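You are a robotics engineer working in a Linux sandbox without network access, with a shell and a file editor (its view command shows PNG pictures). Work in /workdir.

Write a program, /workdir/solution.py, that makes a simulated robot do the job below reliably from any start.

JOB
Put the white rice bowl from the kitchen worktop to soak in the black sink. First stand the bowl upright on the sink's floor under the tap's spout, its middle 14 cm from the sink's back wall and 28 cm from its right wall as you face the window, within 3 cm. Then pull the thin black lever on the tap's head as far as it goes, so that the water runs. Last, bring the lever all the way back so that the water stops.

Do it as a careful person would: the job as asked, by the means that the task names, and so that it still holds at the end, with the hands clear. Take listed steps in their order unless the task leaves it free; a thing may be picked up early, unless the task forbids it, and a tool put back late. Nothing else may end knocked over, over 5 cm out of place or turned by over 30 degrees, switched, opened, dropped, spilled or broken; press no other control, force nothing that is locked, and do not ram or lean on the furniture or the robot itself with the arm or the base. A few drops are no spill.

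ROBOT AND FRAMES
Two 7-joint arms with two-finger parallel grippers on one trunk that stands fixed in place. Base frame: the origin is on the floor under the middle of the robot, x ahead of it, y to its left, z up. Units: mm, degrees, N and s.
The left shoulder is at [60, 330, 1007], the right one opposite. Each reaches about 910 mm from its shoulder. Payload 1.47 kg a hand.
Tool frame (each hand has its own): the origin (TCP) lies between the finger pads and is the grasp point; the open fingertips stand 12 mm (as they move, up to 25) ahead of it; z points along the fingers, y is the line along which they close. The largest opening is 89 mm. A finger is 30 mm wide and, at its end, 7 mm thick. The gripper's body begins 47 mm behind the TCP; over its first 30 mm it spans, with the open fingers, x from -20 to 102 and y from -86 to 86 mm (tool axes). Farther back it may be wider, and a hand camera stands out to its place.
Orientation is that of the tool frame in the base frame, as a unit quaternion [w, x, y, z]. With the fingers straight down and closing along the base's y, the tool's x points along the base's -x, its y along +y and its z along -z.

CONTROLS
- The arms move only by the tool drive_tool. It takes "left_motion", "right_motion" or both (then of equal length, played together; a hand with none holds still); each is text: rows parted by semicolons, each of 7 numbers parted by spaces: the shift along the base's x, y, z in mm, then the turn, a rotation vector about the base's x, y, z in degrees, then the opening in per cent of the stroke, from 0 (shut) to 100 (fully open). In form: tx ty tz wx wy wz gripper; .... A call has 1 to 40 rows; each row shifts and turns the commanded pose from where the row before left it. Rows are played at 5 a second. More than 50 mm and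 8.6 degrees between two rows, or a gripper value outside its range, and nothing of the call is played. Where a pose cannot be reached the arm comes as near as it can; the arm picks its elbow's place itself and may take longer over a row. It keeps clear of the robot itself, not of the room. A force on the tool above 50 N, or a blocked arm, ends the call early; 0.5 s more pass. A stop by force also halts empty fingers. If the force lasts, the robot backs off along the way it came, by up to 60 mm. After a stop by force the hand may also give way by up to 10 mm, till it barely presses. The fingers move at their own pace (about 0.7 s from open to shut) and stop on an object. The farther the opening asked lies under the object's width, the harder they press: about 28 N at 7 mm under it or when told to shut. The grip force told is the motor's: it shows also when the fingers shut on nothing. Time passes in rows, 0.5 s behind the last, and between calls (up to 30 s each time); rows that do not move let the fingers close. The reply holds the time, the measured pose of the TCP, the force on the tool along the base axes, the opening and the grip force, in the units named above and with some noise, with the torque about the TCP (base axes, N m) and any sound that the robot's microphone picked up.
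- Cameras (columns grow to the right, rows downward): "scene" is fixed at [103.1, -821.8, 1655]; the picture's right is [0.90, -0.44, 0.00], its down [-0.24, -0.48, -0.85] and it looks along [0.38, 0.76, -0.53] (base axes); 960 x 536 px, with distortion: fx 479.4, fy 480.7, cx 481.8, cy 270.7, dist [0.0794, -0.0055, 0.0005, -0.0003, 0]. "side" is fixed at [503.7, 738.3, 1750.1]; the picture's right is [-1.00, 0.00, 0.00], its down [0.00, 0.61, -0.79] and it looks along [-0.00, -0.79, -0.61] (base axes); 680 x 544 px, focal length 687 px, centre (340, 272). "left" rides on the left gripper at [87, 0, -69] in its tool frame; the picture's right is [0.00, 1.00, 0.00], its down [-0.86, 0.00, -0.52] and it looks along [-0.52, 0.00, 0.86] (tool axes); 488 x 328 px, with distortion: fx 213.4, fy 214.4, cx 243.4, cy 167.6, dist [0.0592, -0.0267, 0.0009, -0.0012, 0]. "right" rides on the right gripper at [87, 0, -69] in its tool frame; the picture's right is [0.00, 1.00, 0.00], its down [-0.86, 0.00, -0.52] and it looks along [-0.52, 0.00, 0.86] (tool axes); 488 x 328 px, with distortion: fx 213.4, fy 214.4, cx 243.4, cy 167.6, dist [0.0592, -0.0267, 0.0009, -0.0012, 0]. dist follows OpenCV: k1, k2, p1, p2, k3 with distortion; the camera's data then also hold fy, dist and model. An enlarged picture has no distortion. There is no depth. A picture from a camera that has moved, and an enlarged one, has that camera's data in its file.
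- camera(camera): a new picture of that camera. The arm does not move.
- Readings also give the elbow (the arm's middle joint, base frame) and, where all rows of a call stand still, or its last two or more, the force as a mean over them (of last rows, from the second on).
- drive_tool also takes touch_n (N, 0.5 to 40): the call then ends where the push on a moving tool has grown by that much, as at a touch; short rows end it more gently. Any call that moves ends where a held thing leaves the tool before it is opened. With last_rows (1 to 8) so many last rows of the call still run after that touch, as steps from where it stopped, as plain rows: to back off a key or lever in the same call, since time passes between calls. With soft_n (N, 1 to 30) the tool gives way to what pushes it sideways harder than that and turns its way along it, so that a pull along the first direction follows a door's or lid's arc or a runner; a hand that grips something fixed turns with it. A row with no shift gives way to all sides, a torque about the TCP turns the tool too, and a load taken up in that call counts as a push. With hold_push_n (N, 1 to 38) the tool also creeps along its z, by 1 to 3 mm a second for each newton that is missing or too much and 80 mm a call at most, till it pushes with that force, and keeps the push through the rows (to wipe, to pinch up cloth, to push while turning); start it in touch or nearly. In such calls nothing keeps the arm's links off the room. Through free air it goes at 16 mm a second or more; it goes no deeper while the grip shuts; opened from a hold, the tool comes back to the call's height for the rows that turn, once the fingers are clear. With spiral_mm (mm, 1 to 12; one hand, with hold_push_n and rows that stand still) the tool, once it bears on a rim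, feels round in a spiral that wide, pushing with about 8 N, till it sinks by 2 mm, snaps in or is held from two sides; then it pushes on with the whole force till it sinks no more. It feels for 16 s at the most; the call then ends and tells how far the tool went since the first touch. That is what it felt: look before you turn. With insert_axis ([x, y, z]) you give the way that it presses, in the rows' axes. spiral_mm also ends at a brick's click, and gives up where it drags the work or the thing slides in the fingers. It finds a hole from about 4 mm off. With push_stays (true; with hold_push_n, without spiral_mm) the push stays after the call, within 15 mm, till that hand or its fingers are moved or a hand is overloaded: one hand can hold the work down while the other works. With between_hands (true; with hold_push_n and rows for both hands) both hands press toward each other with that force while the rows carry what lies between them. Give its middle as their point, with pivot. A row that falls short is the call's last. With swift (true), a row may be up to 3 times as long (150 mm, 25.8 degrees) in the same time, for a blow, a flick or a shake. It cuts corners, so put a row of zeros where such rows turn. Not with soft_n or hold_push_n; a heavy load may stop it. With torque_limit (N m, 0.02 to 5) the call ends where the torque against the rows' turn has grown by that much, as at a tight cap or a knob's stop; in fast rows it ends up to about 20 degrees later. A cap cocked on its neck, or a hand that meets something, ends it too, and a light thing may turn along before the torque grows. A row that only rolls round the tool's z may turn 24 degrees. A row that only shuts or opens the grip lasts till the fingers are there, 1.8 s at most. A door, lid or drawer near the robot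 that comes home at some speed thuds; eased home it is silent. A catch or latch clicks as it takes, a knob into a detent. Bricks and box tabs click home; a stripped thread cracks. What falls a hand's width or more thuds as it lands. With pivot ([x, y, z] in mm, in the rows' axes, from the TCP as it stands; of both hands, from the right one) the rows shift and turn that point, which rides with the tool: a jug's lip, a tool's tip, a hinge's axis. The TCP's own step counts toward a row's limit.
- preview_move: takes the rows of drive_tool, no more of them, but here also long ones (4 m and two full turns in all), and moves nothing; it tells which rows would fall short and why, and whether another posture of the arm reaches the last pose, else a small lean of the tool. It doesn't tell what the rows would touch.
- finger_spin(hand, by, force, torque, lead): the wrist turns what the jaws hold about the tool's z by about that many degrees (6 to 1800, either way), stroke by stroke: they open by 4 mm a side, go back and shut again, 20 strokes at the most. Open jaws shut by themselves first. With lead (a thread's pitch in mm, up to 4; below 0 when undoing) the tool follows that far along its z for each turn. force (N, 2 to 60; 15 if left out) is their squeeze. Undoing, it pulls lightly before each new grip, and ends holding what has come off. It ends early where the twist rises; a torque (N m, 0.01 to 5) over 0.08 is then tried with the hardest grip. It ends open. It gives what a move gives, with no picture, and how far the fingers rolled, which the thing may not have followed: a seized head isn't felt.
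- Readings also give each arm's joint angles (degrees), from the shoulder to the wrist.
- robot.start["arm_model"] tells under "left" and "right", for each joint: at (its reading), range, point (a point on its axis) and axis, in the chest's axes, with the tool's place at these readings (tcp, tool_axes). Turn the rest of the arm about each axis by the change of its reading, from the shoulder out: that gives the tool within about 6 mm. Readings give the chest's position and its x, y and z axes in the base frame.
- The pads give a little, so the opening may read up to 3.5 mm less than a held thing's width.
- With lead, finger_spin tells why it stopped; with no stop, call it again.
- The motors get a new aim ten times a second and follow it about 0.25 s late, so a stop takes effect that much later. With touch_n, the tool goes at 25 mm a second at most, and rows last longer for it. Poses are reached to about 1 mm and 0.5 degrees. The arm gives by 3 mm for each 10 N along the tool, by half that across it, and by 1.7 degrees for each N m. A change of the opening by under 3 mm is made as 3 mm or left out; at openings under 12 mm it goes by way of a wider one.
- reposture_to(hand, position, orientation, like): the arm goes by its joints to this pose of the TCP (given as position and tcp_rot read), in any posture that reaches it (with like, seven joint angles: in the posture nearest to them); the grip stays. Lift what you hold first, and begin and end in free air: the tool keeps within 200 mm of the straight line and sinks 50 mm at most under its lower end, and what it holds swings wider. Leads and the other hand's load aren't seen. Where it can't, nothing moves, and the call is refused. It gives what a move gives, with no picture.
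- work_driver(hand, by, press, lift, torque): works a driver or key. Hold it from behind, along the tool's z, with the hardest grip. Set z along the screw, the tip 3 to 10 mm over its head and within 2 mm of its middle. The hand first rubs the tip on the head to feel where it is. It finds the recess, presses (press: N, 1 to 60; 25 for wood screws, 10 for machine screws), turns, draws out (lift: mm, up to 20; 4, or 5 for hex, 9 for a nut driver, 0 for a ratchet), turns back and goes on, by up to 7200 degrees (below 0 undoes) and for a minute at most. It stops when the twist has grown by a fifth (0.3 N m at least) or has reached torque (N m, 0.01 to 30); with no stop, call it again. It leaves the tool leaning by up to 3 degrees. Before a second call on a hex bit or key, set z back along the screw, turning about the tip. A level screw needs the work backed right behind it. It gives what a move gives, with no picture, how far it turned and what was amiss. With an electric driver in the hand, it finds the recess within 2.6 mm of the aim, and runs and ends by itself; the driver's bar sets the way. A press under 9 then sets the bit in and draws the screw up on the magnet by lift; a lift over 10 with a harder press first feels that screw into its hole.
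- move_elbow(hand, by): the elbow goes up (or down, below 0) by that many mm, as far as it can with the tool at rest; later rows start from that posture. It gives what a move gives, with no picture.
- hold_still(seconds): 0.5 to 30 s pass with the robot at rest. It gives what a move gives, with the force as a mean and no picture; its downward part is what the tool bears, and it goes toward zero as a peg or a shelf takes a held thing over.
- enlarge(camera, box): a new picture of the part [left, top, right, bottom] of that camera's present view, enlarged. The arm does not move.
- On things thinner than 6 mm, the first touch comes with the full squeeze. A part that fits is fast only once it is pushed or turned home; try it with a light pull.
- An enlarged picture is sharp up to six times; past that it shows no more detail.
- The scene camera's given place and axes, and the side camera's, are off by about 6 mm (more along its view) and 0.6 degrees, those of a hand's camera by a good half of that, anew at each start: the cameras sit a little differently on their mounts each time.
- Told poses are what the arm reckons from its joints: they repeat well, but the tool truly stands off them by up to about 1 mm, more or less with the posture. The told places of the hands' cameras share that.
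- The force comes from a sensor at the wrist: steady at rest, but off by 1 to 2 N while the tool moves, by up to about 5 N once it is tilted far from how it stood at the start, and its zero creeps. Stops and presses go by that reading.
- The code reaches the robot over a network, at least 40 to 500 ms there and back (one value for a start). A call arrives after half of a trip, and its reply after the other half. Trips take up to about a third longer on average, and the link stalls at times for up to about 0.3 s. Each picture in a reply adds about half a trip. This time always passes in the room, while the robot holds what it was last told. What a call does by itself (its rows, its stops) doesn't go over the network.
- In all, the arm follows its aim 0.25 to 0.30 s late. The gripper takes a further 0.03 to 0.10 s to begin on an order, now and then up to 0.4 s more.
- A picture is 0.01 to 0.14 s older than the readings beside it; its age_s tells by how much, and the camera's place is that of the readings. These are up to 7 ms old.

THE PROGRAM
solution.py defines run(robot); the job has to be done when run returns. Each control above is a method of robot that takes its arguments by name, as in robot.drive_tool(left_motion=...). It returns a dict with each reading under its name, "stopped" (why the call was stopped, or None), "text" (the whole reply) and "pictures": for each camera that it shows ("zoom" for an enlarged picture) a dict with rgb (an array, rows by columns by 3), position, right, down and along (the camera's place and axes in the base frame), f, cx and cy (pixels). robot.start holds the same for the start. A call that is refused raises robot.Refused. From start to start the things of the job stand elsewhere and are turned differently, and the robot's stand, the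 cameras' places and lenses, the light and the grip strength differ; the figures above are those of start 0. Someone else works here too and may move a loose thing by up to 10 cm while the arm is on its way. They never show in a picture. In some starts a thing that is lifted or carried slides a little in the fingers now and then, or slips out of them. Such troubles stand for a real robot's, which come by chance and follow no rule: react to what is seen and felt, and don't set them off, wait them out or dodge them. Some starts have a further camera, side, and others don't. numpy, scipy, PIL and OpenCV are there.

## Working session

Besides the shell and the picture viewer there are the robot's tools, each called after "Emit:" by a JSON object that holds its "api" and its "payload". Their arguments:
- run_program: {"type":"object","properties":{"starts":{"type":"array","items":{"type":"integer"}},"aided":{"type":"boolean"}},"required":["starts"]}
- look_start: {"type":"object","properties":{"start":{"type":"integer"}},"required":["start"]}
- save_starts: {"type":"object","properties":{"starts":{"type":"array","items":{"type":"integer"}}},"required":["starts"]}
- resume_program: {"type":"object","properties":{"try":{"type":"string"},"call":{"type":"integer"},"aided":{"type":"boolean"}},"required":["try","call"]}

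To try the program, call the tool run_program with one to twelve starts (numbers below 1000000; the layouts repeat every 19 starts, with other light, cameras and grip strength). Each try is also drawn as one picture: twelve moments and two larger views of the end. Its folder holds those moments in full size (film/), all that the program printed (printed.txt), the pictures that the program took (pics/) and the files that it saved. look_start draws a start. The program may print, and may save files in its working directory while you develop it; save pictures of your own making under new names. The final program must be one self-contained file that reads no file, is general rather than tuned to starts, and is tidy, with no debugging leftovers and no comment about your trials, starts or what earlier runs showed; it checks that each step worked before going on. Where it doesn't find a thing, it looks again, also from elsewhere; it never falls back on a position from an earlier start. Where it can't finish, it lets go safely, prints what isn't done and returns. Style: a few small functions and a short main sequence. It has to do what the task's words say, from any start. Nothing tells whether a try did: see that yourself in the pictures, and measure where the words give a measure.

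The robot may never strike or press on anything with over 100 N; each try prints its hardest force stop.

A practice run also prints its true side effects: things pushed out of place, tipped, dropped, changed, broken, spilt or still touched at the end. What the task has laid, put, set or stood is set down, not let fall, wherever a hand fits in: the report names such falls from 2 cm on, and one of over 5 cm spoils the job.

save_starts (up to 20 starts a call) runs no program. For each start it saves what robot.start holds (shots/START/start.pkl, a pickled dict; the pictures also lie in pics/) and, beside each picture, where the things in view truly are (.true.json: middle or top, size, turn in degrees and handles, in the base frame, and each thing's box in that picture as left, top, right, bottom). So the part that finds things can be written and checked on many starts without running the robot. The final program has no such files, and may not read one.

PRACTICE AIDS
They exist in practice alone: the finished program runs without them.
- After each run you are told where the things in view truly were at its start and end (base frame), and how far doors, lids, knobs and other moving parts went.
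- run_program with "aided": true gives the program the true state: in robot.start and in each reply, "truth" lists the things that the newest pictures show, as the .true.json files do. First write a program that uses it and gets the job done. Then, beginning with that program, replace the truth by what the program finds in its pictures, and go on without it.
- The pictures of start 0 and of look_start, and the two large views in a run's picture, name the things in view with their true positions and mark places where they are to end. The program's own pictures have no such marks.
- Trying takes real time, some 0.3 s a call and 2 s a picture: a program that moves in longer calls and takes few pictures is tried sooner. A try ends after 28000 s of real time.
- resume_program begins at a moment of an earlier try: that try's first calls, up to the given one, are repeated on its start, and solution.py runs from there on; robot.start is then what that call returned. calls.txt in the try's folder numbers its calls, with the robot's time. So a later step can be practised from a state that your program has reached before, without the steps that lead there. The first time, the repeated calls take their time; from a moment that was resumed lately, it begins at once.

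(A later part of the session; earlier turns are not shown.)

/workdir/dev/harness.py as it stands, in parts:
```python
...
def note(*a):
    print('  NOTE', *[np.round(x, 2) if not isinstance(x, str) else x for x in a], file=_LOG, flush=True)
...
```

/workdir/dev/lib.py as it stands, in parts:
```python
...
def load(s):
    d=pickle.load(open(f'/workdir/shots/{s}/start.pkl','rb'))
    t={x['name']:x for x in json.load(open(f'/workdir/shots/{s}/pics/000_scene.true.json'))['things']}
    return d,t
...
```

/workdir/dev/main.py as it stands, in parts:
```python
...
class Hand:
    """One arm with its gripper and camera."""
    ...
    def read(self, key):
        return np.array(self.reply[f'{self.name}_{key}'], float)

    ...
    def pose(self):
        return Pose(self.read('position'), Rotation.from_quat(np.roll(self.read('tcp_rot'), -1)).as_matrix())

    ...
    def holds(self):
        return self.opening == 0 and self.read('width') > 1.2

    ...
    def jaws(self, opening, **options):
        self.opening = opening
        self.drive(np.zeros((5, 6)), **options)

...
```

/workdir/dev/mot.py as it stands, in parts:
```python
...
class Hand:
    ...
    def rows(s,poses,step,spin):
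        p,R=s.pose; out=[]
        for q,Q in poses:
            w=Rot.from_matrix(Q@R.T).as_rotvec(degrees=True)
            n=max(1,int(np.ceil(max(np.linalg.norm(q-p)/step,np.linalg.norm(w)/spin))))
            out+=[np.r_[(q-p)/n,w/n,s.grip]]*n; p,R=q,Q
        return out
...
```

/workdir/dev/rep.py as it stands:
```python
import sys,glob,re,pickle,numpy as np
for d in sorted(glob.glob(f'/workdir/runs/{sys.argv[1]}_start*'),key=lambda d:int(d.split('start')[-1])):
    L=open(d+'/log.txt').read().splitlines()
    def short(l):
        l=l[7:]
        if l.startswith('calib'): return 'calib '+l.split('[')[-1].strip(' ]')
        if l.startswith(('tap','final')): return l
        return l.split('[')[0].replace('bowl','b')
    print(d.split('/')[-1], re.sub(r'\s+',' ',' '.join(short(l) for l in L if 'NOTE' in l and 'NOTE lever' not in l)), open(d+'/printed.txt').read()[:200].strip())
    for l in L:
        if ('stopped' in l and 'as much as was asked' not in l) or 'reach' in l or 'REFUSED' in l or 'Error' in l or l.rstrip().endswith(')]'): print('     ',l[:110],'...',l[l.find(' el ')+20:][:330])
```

```bash
cd /workdir && cat > dev/rep2.py <<'EOF'
import sys,glob,re,numpy as np
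for d in sorted(glob.glob(f'/workdir/runs/{sys.argv[1]}_start*'),key=lambda d:int(d.split('start')[-1])):
    L=open(d+'/log.txt').read().splitlines()
    out=[]
    for i,l in enumerate(L):
        if "'touch_n': 3" in l:
            for m in L[i-3:i+1]:
                g=re.search(r't (\S+) p \[(.*?)\] F \[(.*?)\] w (\S+)',m)
                if g: out.append(f"z{g.group(2).split()[2]} Fz{g.group(3).split()[2]} w{g.group(4)}")
    print(d.split('/')[-1],' | '.join(out))
EOF
python3 dev/rep2.py '0[01][019]'
```

```text
009_start0 z977.1 Fz2.2 w5.7 | z1004.2 Fz-1.4 w5.7 | z845.9 Fz-1.5 w5.7 | z822.4 Fz-0.1 w5.7
009_start4 z976.5 Fz2.3 w7.6 | z1000.2 Fz-1.3 w7.6 | z845.4 Fz-1.3 w7.6 | z822.1 Fz0.1 w7.6
009_start9 z976.6 Fz2.5 w6.4 | z1001.6 Fz-1.3 w6.4 | z844. Fz-1.1 w6.4 | z822.2 Fz0.3 w6.4
010_start20 z975.3 Fz4.4 w5.2 | z1000.9 Fz0.2 w5.2 | z844.1 Fz0.5 w5.2 | z821.4 Fz1.2 w5.2
010_start21 z973.5 Fz3.2 w7.2 | z999. Fz-0.9 w7.2 | z845.6 Fz-0.5 w7.2 | z820.1 Fz0.7 w5.5
010_start22 z974. Fz2.7 w8.5 | z1001.7 Fz-1.3 w8.5 | z843.8 Fz-1.3 w8.5 | z819.1 Fz0. w8.5
010_start24 z973.9 Fz2.3 w4.8 | z1001.2 Fz-1.6 w4.8 | z843.9 Fz-1.7 w4.8 | z819. Fz-0.5 w4.8
010_start25 z973.6 Fz2.7 w6.5 | z1000.4 Fz-2.1 w6.5 | z844.8 Fz-1.6 w6.5 | z819. Fz-0.5 w6.5
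010_start26 z975.1 Fz2.8 w4.3 | z1001.8 Fz-1.1 w4.3 | z844.2 Fz-0.9 w4.3 | z820.6 Fz-0.2 w4.3
010_start27 z975.5 Fz3. w3.2 | z1002.3 Fz-2.1 w3.2 | z844.3 Fz-2.2 w3.2 | z820.8 Fz-0.4 w3.2
010_start29 z974.3 Fz3.4 w3.2 | z1000.4 Fz-1.5 w3.2 | z843.8 Fz-1.6 w3.2 | z819.3 Fz0.3 w3.2
010_start32 z972.4 Fz2.5 w4.1 | z1000.2 Fz-1. w4.1 | z845.3 Fz-0.9 w4.1 | z817.8 Fz0.4 w4.1
010_start34 z975.7 Fz2.6 w8.4 | z1000.6 Fz-1.3 w8.4 | z844.7 Fz-1.6 w8.4 | z821.4 Fz-0.2 w8.4
010_start35 z974.3 Fz2.6 w4.2 | z1001.8 Fz-1.4 w4.2 | z845.2 Fz-0.9 w4.2 | z819.1 Fz0.3 w4.2
010_start37 z975.2 Fz2.9 w4.0 | z1002.3 Fz-1.4 w4.0 | z842.9 Fz-1.4 w2.8 | z825.8 Fz0.3 w2.8
011_start100 z974.7 Fz2.6 w8.4 | z1000.2 Fz-1.9 w8.4 | z844.8 Fz-1.7 w6.4 | z823.7 Fz0.1 w6.4
011_start101 z975.3 Fz2. w8.1 | z1001.6 Fz-1.9 w8.1 | z844.4 Fz-1.8 w6.8 | z822.8 Fz-0.2 w6.8
011_start102 z976.4 Fz2.8 w5.9 | z1001.4 Fz-1.6 w5.9 | z844.5 Fz-1.6 w4.5 | z822.6 Fz-1.1 w4.5
011_start103 z974.4 Fz2.4 w3.7 | z1000.9 Fz-1.5 w3.7 | z844. Fz-1. w3.7 | z819.6 Fz0. w3.7
011_start104 z975.3 Fz1.9 w5.9 | z1002.5 Fz-2.5 w5.9 | z844.5 Fz-2.1 w5.9 | z820.4 Fz-1.1 w5.9
011_start105 z974.6 Fz3.2 w3.2 | z999.4 Fz-1.1 w3.2 | z844.9 Fz-0.6 w3.2 | z819.9 Fz0.3 w3.2
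011_start106 z973.9 Fz2.9 w8.0 | z1000.1 Fz-1.1 w8.0 | z844. Fz-0.8 w8.0 | z820.4 Fz0.9 w7.6
011_start107 z976. Fz2.9 w8.4 | z999.4 Fz-1.1 w8.4 | z844.8 Fz-0.8 w8.4 | z823.8 Fz0.3 w8.4
011_start108 z973.7 Fz2.6 w4.1 | z1001.4 Fz-1.3 w4.1 | z844.2 Fz-1. w3.5 | z819.5 Fz-0.4 w3.5
011_start109 z974.6 Fz2.8 w6.5 | z1000.7 Fz-1.5 w6.0 | z845.1 Fz-1.4 w5.6 | z825.2 Fz-1.1 w5.6
011_start110 z975.8 Fz3.3 w7.9 | z1001.1 Fz-1.4 w7.9 | z844.9 Fz-1.5 w7.9 | z822.3 Fz-0.1 w7.9
011_start111 z977.4 Fz3.7 w2.8 | z1002.4 Fz-1.3 w2.8 | z845.2 Fz-1.5 w2.8 | z826.1 Fz0.4 w2.8
```

```bash
cd /workdir/dev && sed -i "s/self.read('width') > 1.2/self.read('width') > 0.8/" main.py && cat > inject.py <<'EOF'


# ---- test only: let the bowl go once on the way, to try the recovery
_drive = Hand.drive
_state = dict(done=False)
def _inj(self, rows, **options):
    if not _state['done'] and self.holds and len(rows) > 10 and not options and self.read('width') < 12:
        _state['done'] = True
        frac = (int(self.robot.start['pictures']['scene']['rgb'].sum()) % 97) / 97
        k = max(1, int(frac * len(rows)))
        _drive(self, rows[:k])
        note('INJECT', k, len(rows), self.pose.at)
        self.jaws(45); self.jaws(0)
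        return False
    return _drive(self, rows, **options)
Hand.drive = _inj
EOF
cat main.py harness.py inject.py > ../solution.py
```

```text
(no output)
```

Emit:
{"api": "run_program", "payload": {"starts": [0,2,4,5,7,9,10,15], "aided": true}}

```text
start 0: the program ran to its end; ended at 144 s after 74 calls; force stops 0; side effects: none; picture: runs/012_start0/film.png
truly, at the start (base frame, mm): rice bowl middle [416.0, -414.0, 959.0], turned 89.0 degrees; kitchen sink top [595.0, 65.0, 775.0], turned -90.0 degrees; kitchen tap lever middle [685.0, 38.0, 1211.0], turned to -0.0 degrees (shut 0.0, open 40.0)
truly, at the end (base frame, mm): rice bowl middle [653.0, 4.0, 804.0], turned 92.0 degrees; kitchen sink top [595.0, 65.0, 775.0], turned -90.0 degrees; kitchen tap lever middle [685.0, 38.0, 1211.0], turned to -0.0 degrees (shut 0.0, open 40.0); hand soap pump middle [870.0, -241.0, 1076.0], slid to -0.0 (shut 0.0, open 13.0); dish soap pump middle [868.0, -123.0, 1081.0], slid to -0.0 (shut 0.0, open 13.0)
truly, parts that move: kitchen tap lever turns from 0 (shut) to 40 (open) degrees: -0 at the start, -0 to 40 on the way, -0 at the end; induction hob minus button slides from 0 (shut) to 3 (open) mm: -0 at the start, -0 to -0 on the way, -0 at the end; induction hob plus button slides from 0 (shut) to 3 (open) mm: -0 at the start, -0 to -0 on the way, -0 at the end; induction hob power button slides from 0 (shut) to 3 (open) mm: -0 at the start, -0 to -0 on the way, -0 at the end; dish soap pump slides from 0 (shut) to 13 (open) mm: -0 at the start, -0 to -0 on the way, -0 at the end; hand soap pump slides from 0 (shut) to 13 (open) mm: -0 at the start, -0 to -0 on the way, -0 at the end; kitchen window handle turns from 0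 (shut) to 85 (open) degrees: 0 at the start, 0 to 0 on the way, 0 at the end

start 2: the program ran to its end; ended at 148 s after 66 calls; force stops 0; side effects: none; picture: runs/012_start2/film.png
truly, at the start (base frame, mm): rice bowl middle [471.0, -215.0, 959.0], turned 91.0 degrees; kitchen sink top [645.0, 215.0, 775.0], turned -90.0 degrees; kitchen tap lever middle [735.0, 188.0, 1211.0], turned to -0.0 degrees (shut 0.0, open 40.0); induction hob minus button middle [450.0, -455.0, 936.0], slid to -0.0 (shut 0.0, open 3.0); induction hob plus button middle [450.0, -575.0, 936.0], slid to -0.0 (shut 0.0, open 3.0); induction hob power button middle [450.0, -640.0, 936.0], slid to -0.0 (shut 0.0, open 3.0)
truly, at the end (base frame, mm): rice bowl middle [702.0, 152.0, 804.0], turned -131.0 degrees; kitchen sink top [645.0, 215.0, 775.0], turned -90.0 degrees; kitchen tap lever middle [735.0, 188.0, 1211.0], turned to -0.0 degrees (shut 0.0, open 40.0)
truly, parts that move: kitchen tap lever turns from 0 (shut) to 40 (open) degrees: -0 at the start, -0 to 40 on the way, -0 at the end; induction hob minus button slides from 0 (shut) to 3 (open) mm: -0 at the start, -0 to -0 on the way, -0 at the end; induction hob plus button slides from 0 (shut) to 3 (open) mm: -0 at the start, -0 to -0 on the way, -0 at the end; induction hob power button slides from 0 (shut) to 3 (open) mm: -0 at the start, -0 to -0 on the way, -0 at the end; hand soap pump slides from 0 (shut) to 13 (open) mm: -0 at the start, -0 to -0 on the way, -0 at the end; dish soap pump slides from 0 (shut) to 13 (open) mm: -0 at the start, -0 to -0 on the way, -0 at the end; kitchen window handle turns from 0 (shut) to 85 (open) degrees: 0 at the start, 0 to 0 on the way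, 0 at the end

start 4: the program ran to its end; ended at 132 s after 65 calls; force stops 0; side effects: none; picture: runs/012_start4/film.png
truly, at the start (base frame, mm): rice bowl middle [609.0, -198.0, 959.0], turned 0.0 degrees; kitchen sink top [795.0, 265.0, 775.0], turned -90.0 degrees; kitchen tap lever middle [885.0, 237.0, 1211.0], turned to -0.0 degrees (shut 0.0, open 40.0)
truly, at the end (base frame, mm): rice bowl middle [852.0, 207.0, 804.0], turned 77.0 degrees; kitchen sink top [795.0, 265.0, 775.0], turned -90.0 degrees; kitchen tap lever middle [885.0, 237.0, 1211.0], turned to -0.0 degrees (shut 0.0, open 40.0)
truly, parts that move: kitchen tap lever turns from 0 (shut) to 40 (open) degrees: -0 at the start, -0 to 40 on the way, -0 at the end; induction hob minus button slides from 0 (shut) to 3 (open) mm: -0 at the start, -0 to -0 on the way, -0 at the end; induction hob plus button slides from 0 (shut) to 3 (open) mm: -0 at the start, -0 to -0 on the way, -0 at the end; induction hob power button slides from 0 (shut) to 3 (open) mm: -0 at the start, -0 to -0 on the way, -0 at the end; hand soap pump slides from 0 (shut) to 13 (open) mm: -0 at the start, -0 to -0 on the way, -0 at the end; dish soap pump slides from 0 (shut) to 13 (open) mm: -0 at the start, -0 to -0 on the way, -0 at the end; can bin left lid turns from 0 (shut) to 84 (open) degrees: -0 at the start, -0 to -0 on the way, -0 at the end; can bin right lid turns from 0 (shut) to 84 (open) degrees: -0 at the start, -0 to -0 on the way, -0 at the end

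start 5: the program ran to its end; ended at 140 s after 65 calls; force stops 0; side effects: none; picture: runs/012_start5/film.png
truly, at the start (base frame, mm): rice bowl middle [456.0, -255.0, 959.0], turned 180.0 degrees; kitchen sink top [645.0, 215.0, 775.0], turned -90.0 degrees; kitchen tap lever middle [735.0, 187.0, 1211.0], turned to -0.0 degrees (shut 0.0, open 40.0)
truly, at the end (base frame, mm): rice bowl middle [702.0, 157.0, 804.0], turned -147.0 degrees; kitchen sink top [645.0, 215.0, 775.0], turned -90.0 degrees; kitchen tap lever middle [735.0, 187.0, 1211.0], turned to -0.0 degrees (shut 0.0, open 40.0)
truly, parts that move: kitchen tap lever turns from 0 (shut) to 40 (open) degrees: -0 at the start, -0 to 40 on the way, -0 at the end; induction hob minus button slides from 0 (shut) to 3 (open) mm: -0 at the start, -0 to -0 on the way, -0 at the end; induction hob plus button slides from 0 (shut) to 3 (open) mm: -0 at the start, -0 to -0 on the way, -0 at the end; induction hob power button slides from 0 (shut) to 3 (open) mm: -0 at the start, -0 to -0 on the way, -0 at the end; dish soap pump slides from 0 (shut) to 13 (open) mm: -0 at the start, -0 to -0 on the way, -0 at the end; hand soap pump slides from 0 (shut) to 13 (open) mm: -0 at the start, -0 to -0 on the way, -0 at the end; kitchen window handle turns from 0 (shut) to 85 (open) degrees: 0 at the start, 0 to 0 on the way, 0 at the end

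start 7: the program ran to its end; ended at 141 s after 67 calls; force stops 0; side effects: used bowl was dropped, not set down; rice bowl was let fall 6 cm into its place; picture: runs/012_start7/film.png
truly, at the start (base frame, mm): rice bowl middle [438.0, -508.0, 959.0], turned 90.0 degrees; kitchen sink top [645.0, 15.0, 775.0], turned -90.0 degrees; kitchen tap lever middle [735.0, -13.0, 1211.0], turned to -0.0 degrees (shut 0.0, open 40.0)
truly, at the end (base frame, mm): rice bowl middle [701.0, -45.0, 804.0], turned 93.0 degrees; kitchen sink top [645.0, 15.0, 775.0], turned -90.0 degrees; kitchen tap lever middle [735.0, -13.0, 1211.0], turned to -0.0 degrees (shut 0.0, open 40.0)
truly, parts that move: kitchen tap lever turns from 0 (shut) to 40 (open) degrees: -0 at the start, -0 to 40 on the way, -0 at the end; induction hob minus button slides from 0 (shut) to 3 (open) mm: -0 at the start, -0 to -0 on the way, -0 at the end; induction hob plus button slides from 0 (shut) to 3 (open) mm: -0 at the start, -0 to -0 on the way, -0 at the end; induction hob power button slides from 0 (shut) to 3 (open) mm: -0 at the start, -0 to -0 on the way, -0 at the end; dish soap pump slides from 0 (shut) to 13 (open) mm: -0 at the start, -0 to -0 on the way, -0 at the end; hand soap pump slides from 0 (shut) to 13 (open) mm: -0 at the start, -0 to -0 on the way, -0 at the end; kitchen window handle turns from 0 (shut) to 85 (open) degrees: 0 at the start, 0 to 0 on the way, 0 at the end

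start 9: the program ran to its end; ended at 135 s after 71 calls; force stops 0; side effects: none; picture: runs/012_start9/film.png
truly, at the start (base frame, mm): rice bowl middle [763.0, -4.0, 959.0], turned 44.0 degrees; kitchen sink top [658.0, 467.0, 775.0], turned -45.0 degrees; kitchen tap lever middle [741.0, 511.0, 1211.0], turned to -0.0 degrees (shut 0.0, open 40.0)
truly, at the end (base frame, mm): rice bowl middle [740.0, 466.0, 804.0], turned 91.0 degrees; kitchen sink top [658.0, 467.0, 775.0], turned -45.0 degrees; kitchen tap lever middle [741.0, 511.0, 1211.0], turned to -0.0 degrees (shut 0.0, open 40.0)
truly, parts that move: kitchen tap lever turns from 0 (shut) to 40 (open) degrees: -0 at the start, -0 to 40 on the way, -0 at the end; induction hob minus button slides from 0 (shut) to 3 (open) mm: -0 at the start, -0 to -0 on the way, -0 at the end; induction hob plus button slides from 0 (shut) to 3 (open) mm: -0 at the start, -0 to -0 on the way, -0 at the end; dish soap pump slides from 0 (shut) to 13 (open) mm: -0 at the start, -0 to -0 on the way, -0 at the end; hand soap pump slides from 0 (shut) to 13 (open) mm: -0 at the start, -0 to -0 on the way, -0 at the end; plastic waste bin right lid turns from 0 (shut) to 84 (open) degrees: -0 at the start, -0 to -0 on the way, -0 at the end; can bin left lid turns from 0 (shut) to 84 (open) degrees: -0 at the start, -0 to -0 on the way, -0 at the end; plastic waste bin left lid turns from 0 (shut) to 84 (open) degrees: -0 at the start, -0 to -0 on the way, -0 at the end

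start 10: the program ran to its end; ended at 137 s after 66 calls; force stops 0; side effects: none; picture: runs/012_start10/film.png
truly, at the start (base frame, mm): rice bowl middle [675.0, 140.0, 959.0], turned 135.0 degrees; kitchen sink top [516.0, 608.0, 775.0], turned -45.0 degrees; kitchen tap lever middle [599.0, 652.0, 1211.0], turned to -0.0 degrees (shut 0.0, open 40.0)
truly, at the end (base frame, mm): rice bowl middle [596.0, 609.0, 804.0], turned 156.0 degrees; kitchen sink top [516.0, 608.0, 775.0], turned -45.0 degrees; kitchen tap lever middle [599.0, 652.0, 1211.0], turned to -0.0 degrees (shut 0.0, open 40.0)
truly, parts that move: kitchen tap lever turns from 0 (shut) to 40 (open) degrees: -0 at the start, -0 to 40 on the way, -0 at the end; induction hob minus button slides from 0 (shut) to 3 (open) mm: -0 at the start, -0 to -0 on the way, -0 at the end; induction hob plus button slides from 0 (shut) to 3 (open) mm: -0 at the start, -0 to -0 on the way, -0 at the end; induction hob power button slides from 0 (shut) to 3 (open) mm: -0 at the start, -0 to -0 on the way, -0 at the end; dish soap pump slides from 0 (shut) to 13 (open) mm: -0 at the start, -0 to -0 on the way, -0 at the end; hand soap pump slides from 0 (shut) to 13 (open) mm: -0 at the start, -0 to -0 on the way, -0 at the end; can bin left lid turns from 0 (shut) to 84 (open) degrees: -0 at the start, -0 to -0 on the way, -0 at the end; can bin right lid turns from 0 (shut) to 84 (open) degrees: -0 at the start, -0 to -0 on the way, -0 at the end

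start 15: the program ran to its end; ended at 138 s after 66 calls; force stops 0; side effects: none; picture: runs/012_start15/film.png
truly, at the start (base frame, mm): rice bowl middle [420.0, -30.0, 959.0], turned -90.0 degrees; kitchen sink top [645.0, 415.0, 775.0], turned -90.0 degrees; kitchen tap lever middle [735.0, 388.0, 1211.0], turned to -0.0 degrees (shut 0.0, open 40.0); induction hob plus button middle [450.0, -375.0, 936.0], slid to -0.0 (shut 0.0, open 3.0); induction hob minus button middle [450.0, -255.0, 936.0], slid to -0.0 (shut 0.0, open 3.0); induction hob power button middle [450.0, -440.0, 936.0], slid to -0.0 (shut 0.0, open 3.0)
truly, at the end (base frame, mm): rice bowl middle [702.0, 356.0, 804.0], turned -90.0 degrees; kitchen sink top [645.0, 415.0, 775.0], turned -90.0 degrees; kitchen tap lever middle [735.0, 388.0, 1211.0], turned to -0.0 degrees (shut 0.0, open 40.0)
truly, parts that move: kitchen tap lever turns from 0 (shut) to 40 (open) degrees: -0 at the start, -0 to 40 on the way, -0 at the end; induction hob plus button slides from 0 (shut) to 3 (open) mm: -0 at the start, -0 to -0 on the way, -0 at the end; induction hob minus button slides from 0 (shut) to 3 (open) mm: -0 at the start, -0 to -0 on the way, -0 at the end; induction hob power button slides from 0 (shut) to 3 (open) mm: -0 at the start, -0 to -0 on the way, -0 at the end; dish soap pump slides from 0 (shut) to 13 (open) mm: -0 at the start, -0 to -0 on the way, -0 at the end; hand soap pump slides from 0 (shut) to 13 (open) mm: -0 at the start, -0 to -0 on the way, -0 at the end; plastic waste bin right lid turns from 0 (shut) to 84 (open) degrees: -0 at the start, -0 to -0 on the way, -0 at the end; can bin left lid turns from 0 (shut) to 84 (open) degrees: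 -0 at the start, -0 to -0 on the way, -0 at the end
```

```bash
cd /workdir && for s in 0 2 4 5 7 9 10 15; do echo "== $s"; grep -A14 INJECT runs/012_start$s/log.txt | grep -E "NOTE|camera" | cut -c1-120; done; python3 dev/rep.py 012 | grep -v "^012"
```

```text
== 0
  NOTE INJECT 1 23 [ 387.  -417.5 1001.4]
20 camera right t None (([436.0, -391.0, 959.0], 0), -0.0)
  NOTE bowl 0.96 [ 435.39 -392.85  929.58]
  NOTE grip 30.48 -1
22 camera right t None (([436.0, -391.0, 959.0], 0), -0.0)
  NOTE bowl 0.97 [ 435.88 -392.84  929.82]
24 camera right t None (([436.0, -391.0, 959.0], 0), -0.0)
== 2
  NOTE INJECT 6 21 [ 528.   -85.3 1002.1]
20 camera left t None (([544.0, -66.0, 804.0], 0), -0.0)
  NOTE bowl 0.19 [ 481.79 -200.53  930.06]
22 camera left t None (([544.0, -66.0, 804.0], 0), -0.0)
  NOTE bowl 0.85 [545.81 -63.97 775.  ]
  NOTE grip -79.04 1
24 camera left t None (([544.0, -66.0, 804.0], 0), -0.0)
== 4
  NOTE INJECT 8 22 [ 696.7  -25.7 1000. ]
19 camera left t None (([714.0, -13.0, 804.0], 0), -0.0)
  NOTE bowl 0.16 [ 625.19 -126.41  935.51]
21 camera left t None (([714.0, -13.0, 804.0], 0), -0.0)
  NOTE bowl 0.95 [714.08 -10.33 775.  ]
  NOTE grip -77.49 1
23 camera left t None (([714.0, -13.0, 804.0], 0), -0.0)
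  NOTE bowl 0.99 [711.46 -13.66 773.32]
== 5
  NOTE INJECT 2 22 [ 453.  -180.4 1000.7]
20 camera left t None (([493.0, -216.0, 959.0], 0), -0.0)
  NOTE bowl 0.98 [ 492.68 -213.81  928.56]
  NOTE grip -41.49 -1
22 camera left t None (([493.0, -216.0, 959.0], 0), -0.0)
  NOTE bowl 0.99 [ 493.01 -213.53  928.74]
24 camera left t None (([493.0, -216.0, 959.0], 0), -0.0)
== 7
  NOTE INJECT 22 25 [ 648.  -115.6  897.3]
19 camera right t None (([676.0, -104.0, 804.0], 0), -0.0)
  NOTE bowl 0.0 [ 439.69 -635.    932.18]
22 camera right t None (([676.0, -104.0, 804.0], 0), -0.0)
  NOTE bowl 0.95 [ 674.25 -104.7   775.  ]
  NOTE grip 20.14 1
24 camera right t None (([676.0, -104.0, 804.0], 0), -0.0)
== 9
  NOTE INJECT 18 22 [732.6 401.3 915.1]
23 camera left t None (([745.0, 402.0, 804.0], 0), -0.0)
  NOTE bowl 0.0 [ 832.2  -101.81  932.18]
26 camera left t None (([745.0, 402.0, 804.0], 0), -0.0)
  NOTE bowl 0.97 [743.34 402.08 775.  ]
  NOTE grip 16.04 -1
28 camera left t None (([745.0, 402.0, 804.0], 0), -0.0)
== 10
  NOTE INJECT 12 23 [ 639.5  407.8 1003.1]
19 camera left t None (([661.0, 429.0, 804.0], 0), -0.0)
  NOTE bowl 0.08 [533.68 240.42 919.16]
21 camera left t None (([661.0, 429.0, 804.0], 0), -0.0)
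  NOTE bowl 0.93 [659.96 429.31 775.  ]
  NOTE grip -0.59 1
23 camera left t None (([661.0, 429.0, 804.0], 0), -0.0)
  NOTE bowl 0.99 [659.33 426.61 775.1 ]
== 15
  NOTE INJECT 20 23 [647.  304.5 897.1]
19 camera left t None (([671.0, 305.0, 804.0], 0), -0.0)
  NOTE bowl 0.0 [ 408.36 -161.12  932.18]
22 camera left t None (([671.0, 305.0, 804.0], 0), -0.0)
  NOTE bowl 0.95 [670.32 305.67 775.  ]
  NOTE grip -2.3 1
24 camera left t None (([671.0, 305.0, 804.0], 0), -0.0)
      63 drive right 8 {} t 131.3 p [ 490.6   39.2 1225.6] F [-0.8  0.   1.2] w 0.0 q [ 129   73 -114  114   36   33 ...  (([653.0, 4.0, 804.0], 0), -0.0)  [('right hand out of reach, approached as far as the arm can', "row 1 (row 1: the arm would meet the robot's body; short by 33.0 mm and 5.0 degrees)")]
      65 drive right 14 {} t 133.3 p [ 490.7   39.2 1225.6] F [-0.8  0.2  1.3] w 0.0 q [ 129   73 -114  114   36   3 ...  (([653.0, 4.0, 804.0], 0), -0.0)  [('right hand out of reach, approached as far as the arm can', "row 1 (row 1: the arm would meet the robot's body; short by 33.0 mm and 2.0 degrees)")]
      67 drive right 9 {} t 135.3 p [ 490.6   39.2 1225.6] F [-0.9  0.1  1.4] w 0.0 q [ 129   73 -114  114   36   33 ...  (([653.0, 4.0, 804.0], 0), -0.0)  [('right hand out of reach, approached as far as the arm can', "row 1 (row 1: the arm would meet the robot's body; short by 15.0 mm and 7.0 degrees)")]
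      69 drive right 12 {} t 137.4 p [ 490.6   39.2 1225.6] F [-0.7  0.1  1.4] w 0.0 q [ 129   73 -114  114   36   3 ...  (([653.0, 4.0, 804.0], 0), -0.0)  [('right hand out of reach, approached as far as the arm can', "row 1 (row 1: the arm would meet the robot's body; short by 23.0 mm and 6.0 degrees)")]
      71 drive right 16 {} t 139.5 p [ 490.3   38.4 1225.6] F [-0.9  0.2  1.4] w 0.0 q [ 130   73 -114  114   36   3 ...  (([653.0, 4.0, 804.0], 0), -0.0)  [('right hand out of reach, approached as far as the arm can', "row 1 (row 1: the arm would meet the robot's body; short by 33.0 mm and 2.0 degrees)")]
      18 drive left 4 {} t 53.6 p [ 507.3  -75.9 1042. ] F [ 0.5  0.  -0.1] w 36.0 q [ 29   6  16 106 -16  43 -60] e ...  (([544.0, -66.0, 804.0], 0), -0.0)  [('heard', 'thud')]
      14 drive left 5 {} t 43.6 p [ 696.4  -25.5 1000.2] F [ 0.1  0.  -0.3] w 40.0 q [ 23  33  11  76 -15  46 -70] e ...  (([714.0, -13.0, 804.0], 0), -0.0)  [('heard', 'thud')]
      14 drive left 5 {} t 44.2 p [ 639.3  408.1 1003. ] F [ 0.1 -0.1  0.2] w 39.9 q [-33   5  28 115 -20  37 -56] e ...  (([661.0, 429.0, 804.0], 0), -0.0)  [('heard', 'thud')]
```

```bash
cd /workdir && cat runs/012_start0/printed.txt; sed -n '/^33 /,$p' runs/012_start0/log.txt | grep -v "NOTE lever" | sed 's/ F \[[^]]*\]//' | cut -c1-170 | head -48; echo; sed -n '/INJECT/,/NOTE tap/p' runs/012_start7/log.txt | sed 's/ q \[[^]]*\]//' | cut -c1-190
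```

```text
33 drive right 3 {} t 79.3 p [564.2 -46.7 926.8] w 35.9 q [ 33   8  -4 124   2  20  88] el [ 142 -281 1289] (([653.0, 4.0, 804.0], 0), -0.0)  
34 camera right t None (([653.0, 4.0, 804.0], 0), -0.0)
  NOTE bowl 0.99 [653.15   2.55 773.9 ]
35 drive right 5 {} t 82.1 p [ 565.2  -46.7 1079.9] w 88.8 q [ 33   0  -4 109   0  44  90] el [ 104 -306 1300] (([653.0, 4.0, 804.0], 0), -0.0)  
36 drive right 12 {} t 85.3 p [ 490.    41.8 1226.6] w 88.8 q [ 43  -6  16 109 -78  64  98] el [  66 -304 1304] (([653.0, 4.0, 804.0], 0), -0.0)  
37 camera right t None (([653.0, 4.0, 804.0], 0), -0.0)
  NOTE tap 0.81 [ 3.85  1.48 -0.34 -0.13]
38 drive right 10 {} t 89.3 p [ 664.    24.9 1236.1] w 31.6 q [ 61  10 -30 100  26   3 -26] el [ 129 -260 1288] (([653.0, 4.0, 804.0], 0), -0.0)  
39 drive right 10 {'touch_n': 5} t 92.1 p [ 700.3   46.6 1220.1] w 31.6 q [ 55  19 -26  89  37   4 -33] el [ 159 -227 1268] (([653.0, 4.0, 804.0], 0), -0.0)  
40 drive right 5 {'soft_n': 2} t 94.2 p [ 699.7   47.7 1219.6] w 9.7 q [ 55  19 -25  89  37   4 -34] el [ 160 -227 1268] (([653.0, 4.0, 804.0], 0), 0.0)  
41 drive right 17 {'soft_n': 3} t 98.4 p [ 670.5   27.4 1238.5] w 9.7 q [ -6  32  53 103   7 -52 -35] el [ 247 -308 1237] (([653.0, 4.0, 804.0], 0), 33.3)  
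42 drive right 2 {} t 99.5 p [ 669.2   26.4 1238.8] w 9.7 q [ -6  33  52 103   6 -53 -34] el [ 251 -308 1235] (([653.0, 4.0, 804.0], 0), 34.6)  
43 drive right 2 {} t 100.7 p [ 668.    25.3 1239. ] w 9.7 q [ -6  34  52 103   4 -55 -34] el [ 254 -308 1231] (([653.0, 4.0, 804.0], 0), 36.1)  
44 drive right 2 {} t 101.8 p [ 666.3   24.3 1239.4] w 9.7 q [ -6  35  52 103   3 -57 -33] el [ 258 -307 1228] (([653.0, 4.0, 804.0], 0), 37.6)  
45 drive right 2 {} t 103.0 p [ 664.6   23.2 1239.7] w 9.7 q [ -5  36  52 103   1 -59 -33] el [ 262 -307 1224] (([653.0, 4.0, 804.0], 0), 39.3)  
46 drive right 2 {} t 104.1 p [ 664.2   22.8 1239.3] w 9.7 q [ -5  37  52 102   0 -60 -33] el [ 265 -306 1222] (([653.0, 4.0, 804.0], 0), 40.0)  
47 drive right 5 {'soft_n': 3} t 105.9 p [ 664.2   22.8 1239.3] w 9.7 q [ -5  37  52 102   0 -60 -33] el [ 265 -306 1222] (([653.0, 4.0, 804.0], 0), 40.0)  
  NOTE swung 40.13 40.21 -0.52
48 drive right 16 {'soft_n': 3} t 109.9 p [ 694.7   44.5 1225.5] w 9.7 q [ 47  19 -11  90  56  -8 -56] el [ 164 -233 1268] (([653.0, 4.0, 804.0], 0), 6.4)  
49 drive right 2 {} t 111.1 p [ 695.2   44.7 1225. ] w 9.7 q [ 54  19 -20  90  53  -5 -51] el [ 158 -225 1268] (([653.0, 4.0, 804.0], 0), 5.6)  
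50 drive right 2 {} t 112.2 p [ 695.5   45.  1224.7] w 9.7 q [ 59  20 -27  90  50  -2 -46] el [ 154 -221 1267] (([653.0, 4.0, 804.0], 0), 5.0)  
51 drive right 2 {} t 113.4 p [ 696.4   45.8 1223.7] w 9.7 q [ 62  20 -32  90  47   0 -42] el [ 152 -216 1266] (([653.0, 4.0, 804.0], 0), 3.8)  
52 drive right 2 {} t 114.5 p [ 697.5   46.3 1222.7] w 9.7 q [ 64  21 -35  89  45   3 -40] el [ 151 -213 1265] (([653.0, 4.0, 804.0], 0), 2.4)  
53 drive right 2 {} t 115.7 p [ 698.7   47.1 1221.5] w 9.7 q [ 66  22 -38  89  43   5 -36] el [ 150 -210 1264] (([653.0, 4.0, 804.0], 0), 0.9)  
54 drive right 2 {} t 116.8 p [ 699.6   47.6 1220.9] w 9.7 q [ 67  22 -41  88  41   8 -34] el [ 149 -207 1263] (([653.0, 4.0, 804.0], 0), -0.0)  
55 drive right 2 {} t 118.0 p [ 699.5   47.6 1221.2] w 9.7 q [ 68  22 -42  87  40  10 -33] el [ 149 -206 1263] (([653.0, 4.0, 804.0], 0), -0.0)  
56 drive right 2 {} t 119.1 p [ 699.4   47.6 1221.3] w 9.7 q [ 68  23 -44  86  38  12 -31] el [ 149 -205 1262] (([653.0, 4.0, 804.0], 0), -0.0)  
57 drive right 5 {'soft_n': 3} t 120.9 p [ 699.4   47.6 1221.4] w 9.7 q [ 69  23 -44  86  38  12 -30] el [ 148 -205 1262] (([653.0, 4.0, 804.0], 0), -0.0)  
  NOTE swung -40 44.38 -0.94
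58 drive right 5 {} t 122.8 p [ 699.9   47.1 1217.3] w 31.6 q [ 68  23 -44  87  38  12 -31] el [ 149 -204 1262] (([653.0, 4.0, 804.0], 0), -0.0)  
59 drive right 4 {} t 124.4 p [ 663.7   28.2 1235.7] w 31.6 q [ 81  14 -54  96  28  10 -24] el [ 118 -235 1283] (([653.0, 4.0, 804.0], 0), -0.0)  
60 drive right 3 {} t 126.1 p [ 579.3  -16.1 1279.8] w 31.6 q [ 157   16 -130  110   27   15  -23] el [  30 -274 1298] (([653.0, 4.0, 804.0], 0), -0.0)  
61 drive right 6 {} t 128.5 p [ 490.6   39.2 1225.6] w 88.8 q [ 129   74 -114  114   36   33   29] el [ -77  -87 1111] (([653.0, 4.0, 804.0], 0), -0.0)  
62 camera right t None (([653.0, 4.0, 804.0], 0), -0.0)
  NOTE tap 0.82 [ 7.92  1.57 -0.47  0.45]
63 drive right 8 {} t 131.3 p [ 490.6   39.2 1225.6] w 0.0 q [ 129   73 -114  114   36   33   29] el [ -77  -87 1111] (([653.0, 4.0, 804.0], 0), -0.0)  [('right hand out 
64 camera right t None (([653.0, 4.0, 804.0], 0), -0.0)
  NOTE bowl 0.32 [ 702.93 -358.55  930.  ]
65 drive right 14 {} t 133.3 p [ 490.7   39.2 1225.6] w 0.0 q [ 129   73 -114  114   36   33   29] el [ -77  -87 1111] (([653.0, 4.0, 804.0], 0), -0.0)  [('right hand out
66 camera right t None (([653.0, 4.0, 804.0], 0), -0.0)
  NOTE bowl 0.31 [ 702.8  -359.75  930.  ]
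67 drive right 9 {} t 135.3 p [ 490.6   39.2 1225.6] w 0.0 q [ 129   73 -114  114   36   33   29] el [ -77  -87 1111] (([653.0, 4.0, 804.0], 0), -0.0)  [('right hand out 
68 camera right t None (([653.0, 4.0, 804.0], 0), -0.0)
  NOTE bowl 0.3 [ 702.86 -359.63  930.  ]
69 drive right 12 {} t 137.4 p [ 490.6   39.2 1225.6] w 0.0 q [ 129   73 -114  114   36   33   29] el [ -77  -87 1111] (([653.0, 4.0, 804.0], 0), -0.0)  [('right hand out
70 camera right t None (([653.0, 4.0, 804.0], 0), -0.0)
  NOTE bowl 0.31 [ 703.01 -360.63  930.  ]
71 drive right 16 {} t 139.5 p [ 490.3   38.4 1225.6] w 0.0 q [ 130   73 -114  114   36   33   29] el [ -78  -88 1111] (([653.0, 4.0, 804.0], 0), -0.0)  [('right hand out

  NOTE INJECT 22 25 [ 648.  -115.6  897.3]
14 drive right 5 {} t 47.9 p [ 647.8 -115.5  897.3] F [ 0.  -0.4  0. ] w 40.1 el [ 195 -272 1266] (([676.0, -104.0, 804.0], 0), -0.0)  
15 drive right 5 {} t 50.0 p [ 647.8 -115.6  897.4] F [ 0.1 -0.3  0. ] w 0.0 el [ 195 -271 1266] (([676.0, -104.0, 804.0], 0), -0.0)  
16 drive right 5 {} t 52.2 p [ 647.8 -115.6  897.4] F [ 0.1 -0.3  0.2] w 36.0 el [ 195 -271 1266] (([676.0, -104.0, 804.0], 0), -0.0)  
17 drive right 4 {} t 53.7 p [ 627.1 -125.2  940.9] F [ 0.  -0.3 -0.2] w 36.0 el [ 161 -287 1284] (([676.0, -104.0, 804.0], 0), -0.0)  
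18 drive right 3 {} t 55.1 p [ 597.4 -138.8 1003.8] F [-0.1 -0.3 -0.2] w 36.0 el [ 114 -311 1299] (([676.0, -104.0, 804.0], 0), -0.0)  
19 camera right t None (([676.0, -104.0, 804.0], 0), -0.0)
  NOTE bowl 0.0 [ 439.69 -635.    932.18]
20 drive right 3 {} t 57.2 p [ 598.2 -138.6 1079.8] F [ 0.1 -0.4 -0.1] w 36.0 el [ 100 -318 1302] (([676.0, -104.0, 804.0], 0), -0.0)  
21 drive right 13 {} t 60.5 p [ 434.4 -205.5 1348.5] F [-0.4 -0.3  0. ] w 0.0 el [ -33 -428 1272] (([676.0, -104.0, 804.0], 0), -0.0)  
22 camera right t None (([676.0, -104.0, 804.0], 0), -0.0)
  NOTE bowl 0.95 [ 674.25 -104.7   775.  ]
  NOTE grip 20.14 1
23 drive right 19 {} t 65.9 p [ 577.7 -140.6  925.9] F [ 0.  -0.3  0.1] w 44.4 el [ 120 -281 1295] (([676.0, -104.0, 804.0], 0), -0.0)  
24 camera right t None (([676.0, -104.0, 804.0], 0), -0.0)
  NOTE bowl 0.99 [ 677.09 -106.06  774.24]
25 drive right 2 {} t 68.1 p [ 604.6 -132.5  873. ] F [ 0.3 -0.9  0.1] w 44.4 el [ 157 -230 1270] (([676.0, -104.0, 804.0], 0), -0.0)  
26 camera right t None (([676.0, -104.0, 804.0], 0), -0.0)
  NOTE bowl 0.9 [ 677.4  -105.92  774.17]
27 drive right 13 {'touch_n': 4} t 72.2 p [ 630.8 -123.1  818.1] F [ 0.1 -0.3  0.1] w 44.4 el [ 201 -207 1239] (([676.0, -104.0, 804.0], 0), -0.0)  
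28 camera right t None (([676.0, -104.0, 804.0], 0), -0.0)
  NOTE bowl 0.87 [ 677.66 -105.95  774.64]
29 drive right 5 {} t 75.3 p [ 630.8 -123.1  819.1] F [1.6 0.7 2.7] w 3.6 el [ 200 -207 1239] (([674.0, -106.0, 804.0], 1), -0.0)  
30 drive right 4 {} t 77.0 p [ 630.4 -123.7  847.8] F [ 0.2 -0.2 -1.2] w 3.6 el [ 186 -214 1250] (([674.0, -107.0, 832.0], 2), -0.0)  
31 drive right 4 {} t 78.5 p [658.9 -65.4 844.9] F [ 0.2 -0.3 -1. ] w 3.6 el [ 204 -186 1224] (([701.0, -46.0, 829.0], 1), -0.0)  
32 drive right 18 {'touch_n': 3} t 82.4 p [659.1 -64.3 819.2] F [ 0.3 -0.3  0.2] w 3.6 el [ 215 -183 1214] (([701.0, -45.0, 804.0], 0), -0.0) stopped in row 16 (right hand): the force on the
33 drive right 5 {} t 84.3 p [659.2 -65.  819.1] F [-0.1 -0.2  0. ] w 36.0 el [ 215 -183 1214] (([701.0, -45.0, 804.0], 0), -0.0)  
34 drive right 4 {} t 86.0 p [638.  -74.3 863. ] F [ 0.  -0.1 -0.1] w 36.0 el [ 185 -200 1244] (([701.0, -45.0, 804.0], 0), -0.0)  
35 drive right 2 {} t 87.2 p [608.7 -86.9 925.7] F [ 0.1 -0.6  0.3] w 36.0 el [ 144 -237 1277] (([701.0, -45.0, 804.0], 0), -0.0)  
36 camera right t None (([701.0, -45.0, 804.0], 0), -0.0)
  NOTE bowl 0.96 [701.85 -46.56 774.5 ]
37 drive right 5 {} t 89.8 p [ 608.5  -87.1 1079.8] F [ 0.2 -0.1 -0.1] w 88.8 el [ 117 -285 1296] (([701.0, -45.0, 804.0], 0), -0.0)  
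38 drive right 18 {} t 94.1 p [ 540.2   -9.5 1226.3] F [ 0.4 -0.2 -0.3] w 88.8 el [  66 -320 1304] (([701.0, -45.0, 804.0], 0), -0.0)  
39 camera right t None (([701.0, -45.0, 804.0], 0), -0.0)
  NOTE tap 0.84 [ 2.91 -0.39 -0.03  0.46]
```

```bash
cd /workdir && cat > dev/rep3.py <<'EOF'
import sys,glob,re,numpy as np
for d in sorted(glob.glob(f'/workdir/runs/{sys.argv[1]}_start*'),key=lambda d:(int(d.split('start')[-1])%19,d)):
    L=open(d+'/log.txt').read().splitlines()
    rows=[]
    for l in L:
        g=re.search(r'^\d+ drive (\w+) .* q \[(.*?)\] el \[(.*?)\]',l)
        if g: rows.append((g.group(1),np.array(g.group(2).split(),int),np.array(g.group(3).split(),int),"'touch_n': 5" in l))
    k=[i for i,r in enumerate(rows) if r[3]][0]
    f=lambda a:' '.join(f'{x:4d}' for x in a)
    Q=np.array([r[1] for r in rows]); 
    print(d.split('/')[-1].ljust(13),int(d.split('start')[-1])%19,rows[0][0][0],'grip',f(rows[k][1]),'| view2',f(rows[-2][1]),'| max',f(abs(Q).max(0)),'| elz',min(r[2][2] for r in rows))
EOF
python3 dev/rep3.py '01[012]'; python3 - <<'EOF'
import pickle
d=pickle.load(open('/workdir/shots/0/start.pkl','rb'))
print(d['arm_model']['right']['range'])
EOF
```

```text
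012_start0    0 r grip   55   19  -26   89   37    4  -33 | view2  130   73 -114  114   36   33   29 | max  157   74  148  158   78   71   98 | elz 1111
010_start20   1 r grip   50   24  -27   83   42    6  -42 | view2   48   -8    0  112  -81   53   96 | max   64   55   75  153   81   74   96 | elz 1165
010_start21   2 l grip -100  -34  101   98   50    8   13 | view2  -12  -33   34  140   48   -6  -28 | max  111   42  121  140   53   72   87 | elz 1233
012_start2    2 l grip   28    9  -20   96  -58   10   96 | view2   29  -30  -15  133  -88   11   83 | max   64   39   28  133  148   69  161 | elz 1242
010_start22   3 l grip -100  -34  101   98   49    8   15 | view2  -14  -33   36  140   47   -6  -26 | max  109   42  118  140   50   72   87 | elz 1224
012_start4    4 l grip   15   42  -16   54   -4   16   47 | view2   41    0  -43  107  -81   -8   79 | max   74   67   78  107   83   62   82 | elz 1112
010_start24   5 l grip -100  -33  101   98   48    8   15 | view2  -14  -33   36  140   49   -7  -28 | max  110   42  118  140   51   72   88 | elz 1219
011_start100  5 l grip -101  -30  104  100   38    4   22 | view2  -13  -33   33  141   37   -7  -17 | max  107   40  113  141   41   68   90 | elz 1218
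012_start5    5 l grip -101  -30  103   99   42    6   19 | view2  -13  -33   33  141   40   -7  -20 | max  108   39  115  141   43   68   90 | elz 1224
010_start25   6 l grip  -99  -36   98   97   57   10    9 | view2  -15  -33   38  138   60   -6  -38 | max  114   43  126  138   60   74   84 | elz 1234
011_start101  6 l grip -100  -34  100   98   53    8   12 | view2  -15  -34   37  139   50   -5  -29 | max  112   42  123  139   56   70   91 | elz 1234
010_start26   7 r grip   49   24  -26   84   39    6  -39 | view2   54   -8   -5  112  -82   55   97 | max   72   48   64  149   82   78   97 | elz 1188
011_start102  7 r grip   44   22  -19   85   35    4  -38 | view2  127   65 -112  117   32   23   26 | max  148   65  158  154   80   78   96 | elz 1150
012_start7    7 r grip   50   24  -27   84   43    6  -43 | view2  123   70 -112  115   44   27   19 | max  148   70  158  146   81   75  125 | elz 1123
010_start27   8 r grip   46   27  -20   77   33    8  -31 | view2   58   -1   -5  104  -80   58   96 | max   69   47   56  148   80   64   97 | elz 1187
011_start103  8 r grip   45   29  -19   77   34    6  -31 | view2   74    0  -21  103  -80   59   96 | max   82   46   52  147   80   76   96 | elz 1186
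011_start104  9 l grip -128  -47   92   92   20   20   60 | view2  -75  -51   61  130   10   10   34 | max  129   85   92  130   23   66   90 | elz 1046
012_start9    9 l grip -129  -49   92   91   27   20   55 | view2  -77  -53   63  128   16   11   31 | max  130   85   92  128   29   66   89 | elz 1046
010_start29   10 l grip -123  -39   81  110   61   11    8 | view2  -62  -53   40  146   60    6  -30 | max  136   53  108  146   62   80   95 | elz 1215
011_start105  10 l grip -124  -38   83  109   61   10    7 | view2  -62  -52   40  146   61    5  -30 | max  138   54  109  146   64   76   99 | elz 1206
012_start10   10 l grip -113  -18   73  116  -23    0   72 | view2  -47  -47   17  151  -19    0   32 | max  134   72   75  151   42   74  113 | elz 1108
011_start106  11 l grip  -99  -36   99   97   56    9   10 | view2  -15  -34   38  138   57   -6  -34 | max  113   43  125  138   60   71   92 | elz 1238
011_start107  12 l grip -103  -29  105   99   39    4   21 | view2  -11  -33   32  141   38   -7  -20 | max  108   40  114  141   42   68   90 | elz 1219
010_start32   13 r grip   48   24  -24   83   40    6  -40 | view2   41   -8    7  111  -80   53   96 | max   63   49   66  143   80   63   96 | elz 1184
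011_start108  13 r grip   48   23  -24   84   37    6  -38 | view2   48   -8    1  112  -82   54   96 | max   67   45   62  144   82   73   96 | elz 1198
011_start109  14 l grip -101  -37   99   96   59   11    8 | view2  -20  -34   42  137   65   -4  -41 | max  115   47  127  138   65   73   90 | elz 1223
010_start34   15 l grip  -51   10   44  103  -42    0   64 | view2 -130   55  128  137  -82   15   43 | max  132   55  159  137  172   80  176 | elz 1201
011_start110  15 l grip  -50   11   42  101  -48    0   69 | view2 -131   54  128  136  -81   13   43 | max  131   54  161  136  173   77  176 | elz 1207
012_start15   15 l grip  -36    8   29  104  -30   -1   54 | view2 -129   55  127  136  -82   14   43 | max  143   55  161  141  172   78  176 | elz 1201
010_start35   16 r grip   48   23  -25   84   39    6  -40 | view2   60   -8  -10  112  -82   55   96 | max   79   54   63  151   82   80   96 | elz 1191
011_start111  16 r grip   44   23  -20   84   31    5  -34 | view2   35   -8   13  112  -80   52   96 | max   54   54   49  157   80   70   96 | elz 1208
010_start37   18 r grip   47   24  -24   84   35    6  -37 | view2   63   -8  -13  111  -83   55   96 | max   81   54   57  158   83   71   96 | elz 1202
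[[-175.0, 175.0], [-116.0, 118.0], [-175.0, 175.0], [-3.0, 181.0], [-175.0, 175.0], [-95.0, 178.0], [-175.0, 175.0]]
```

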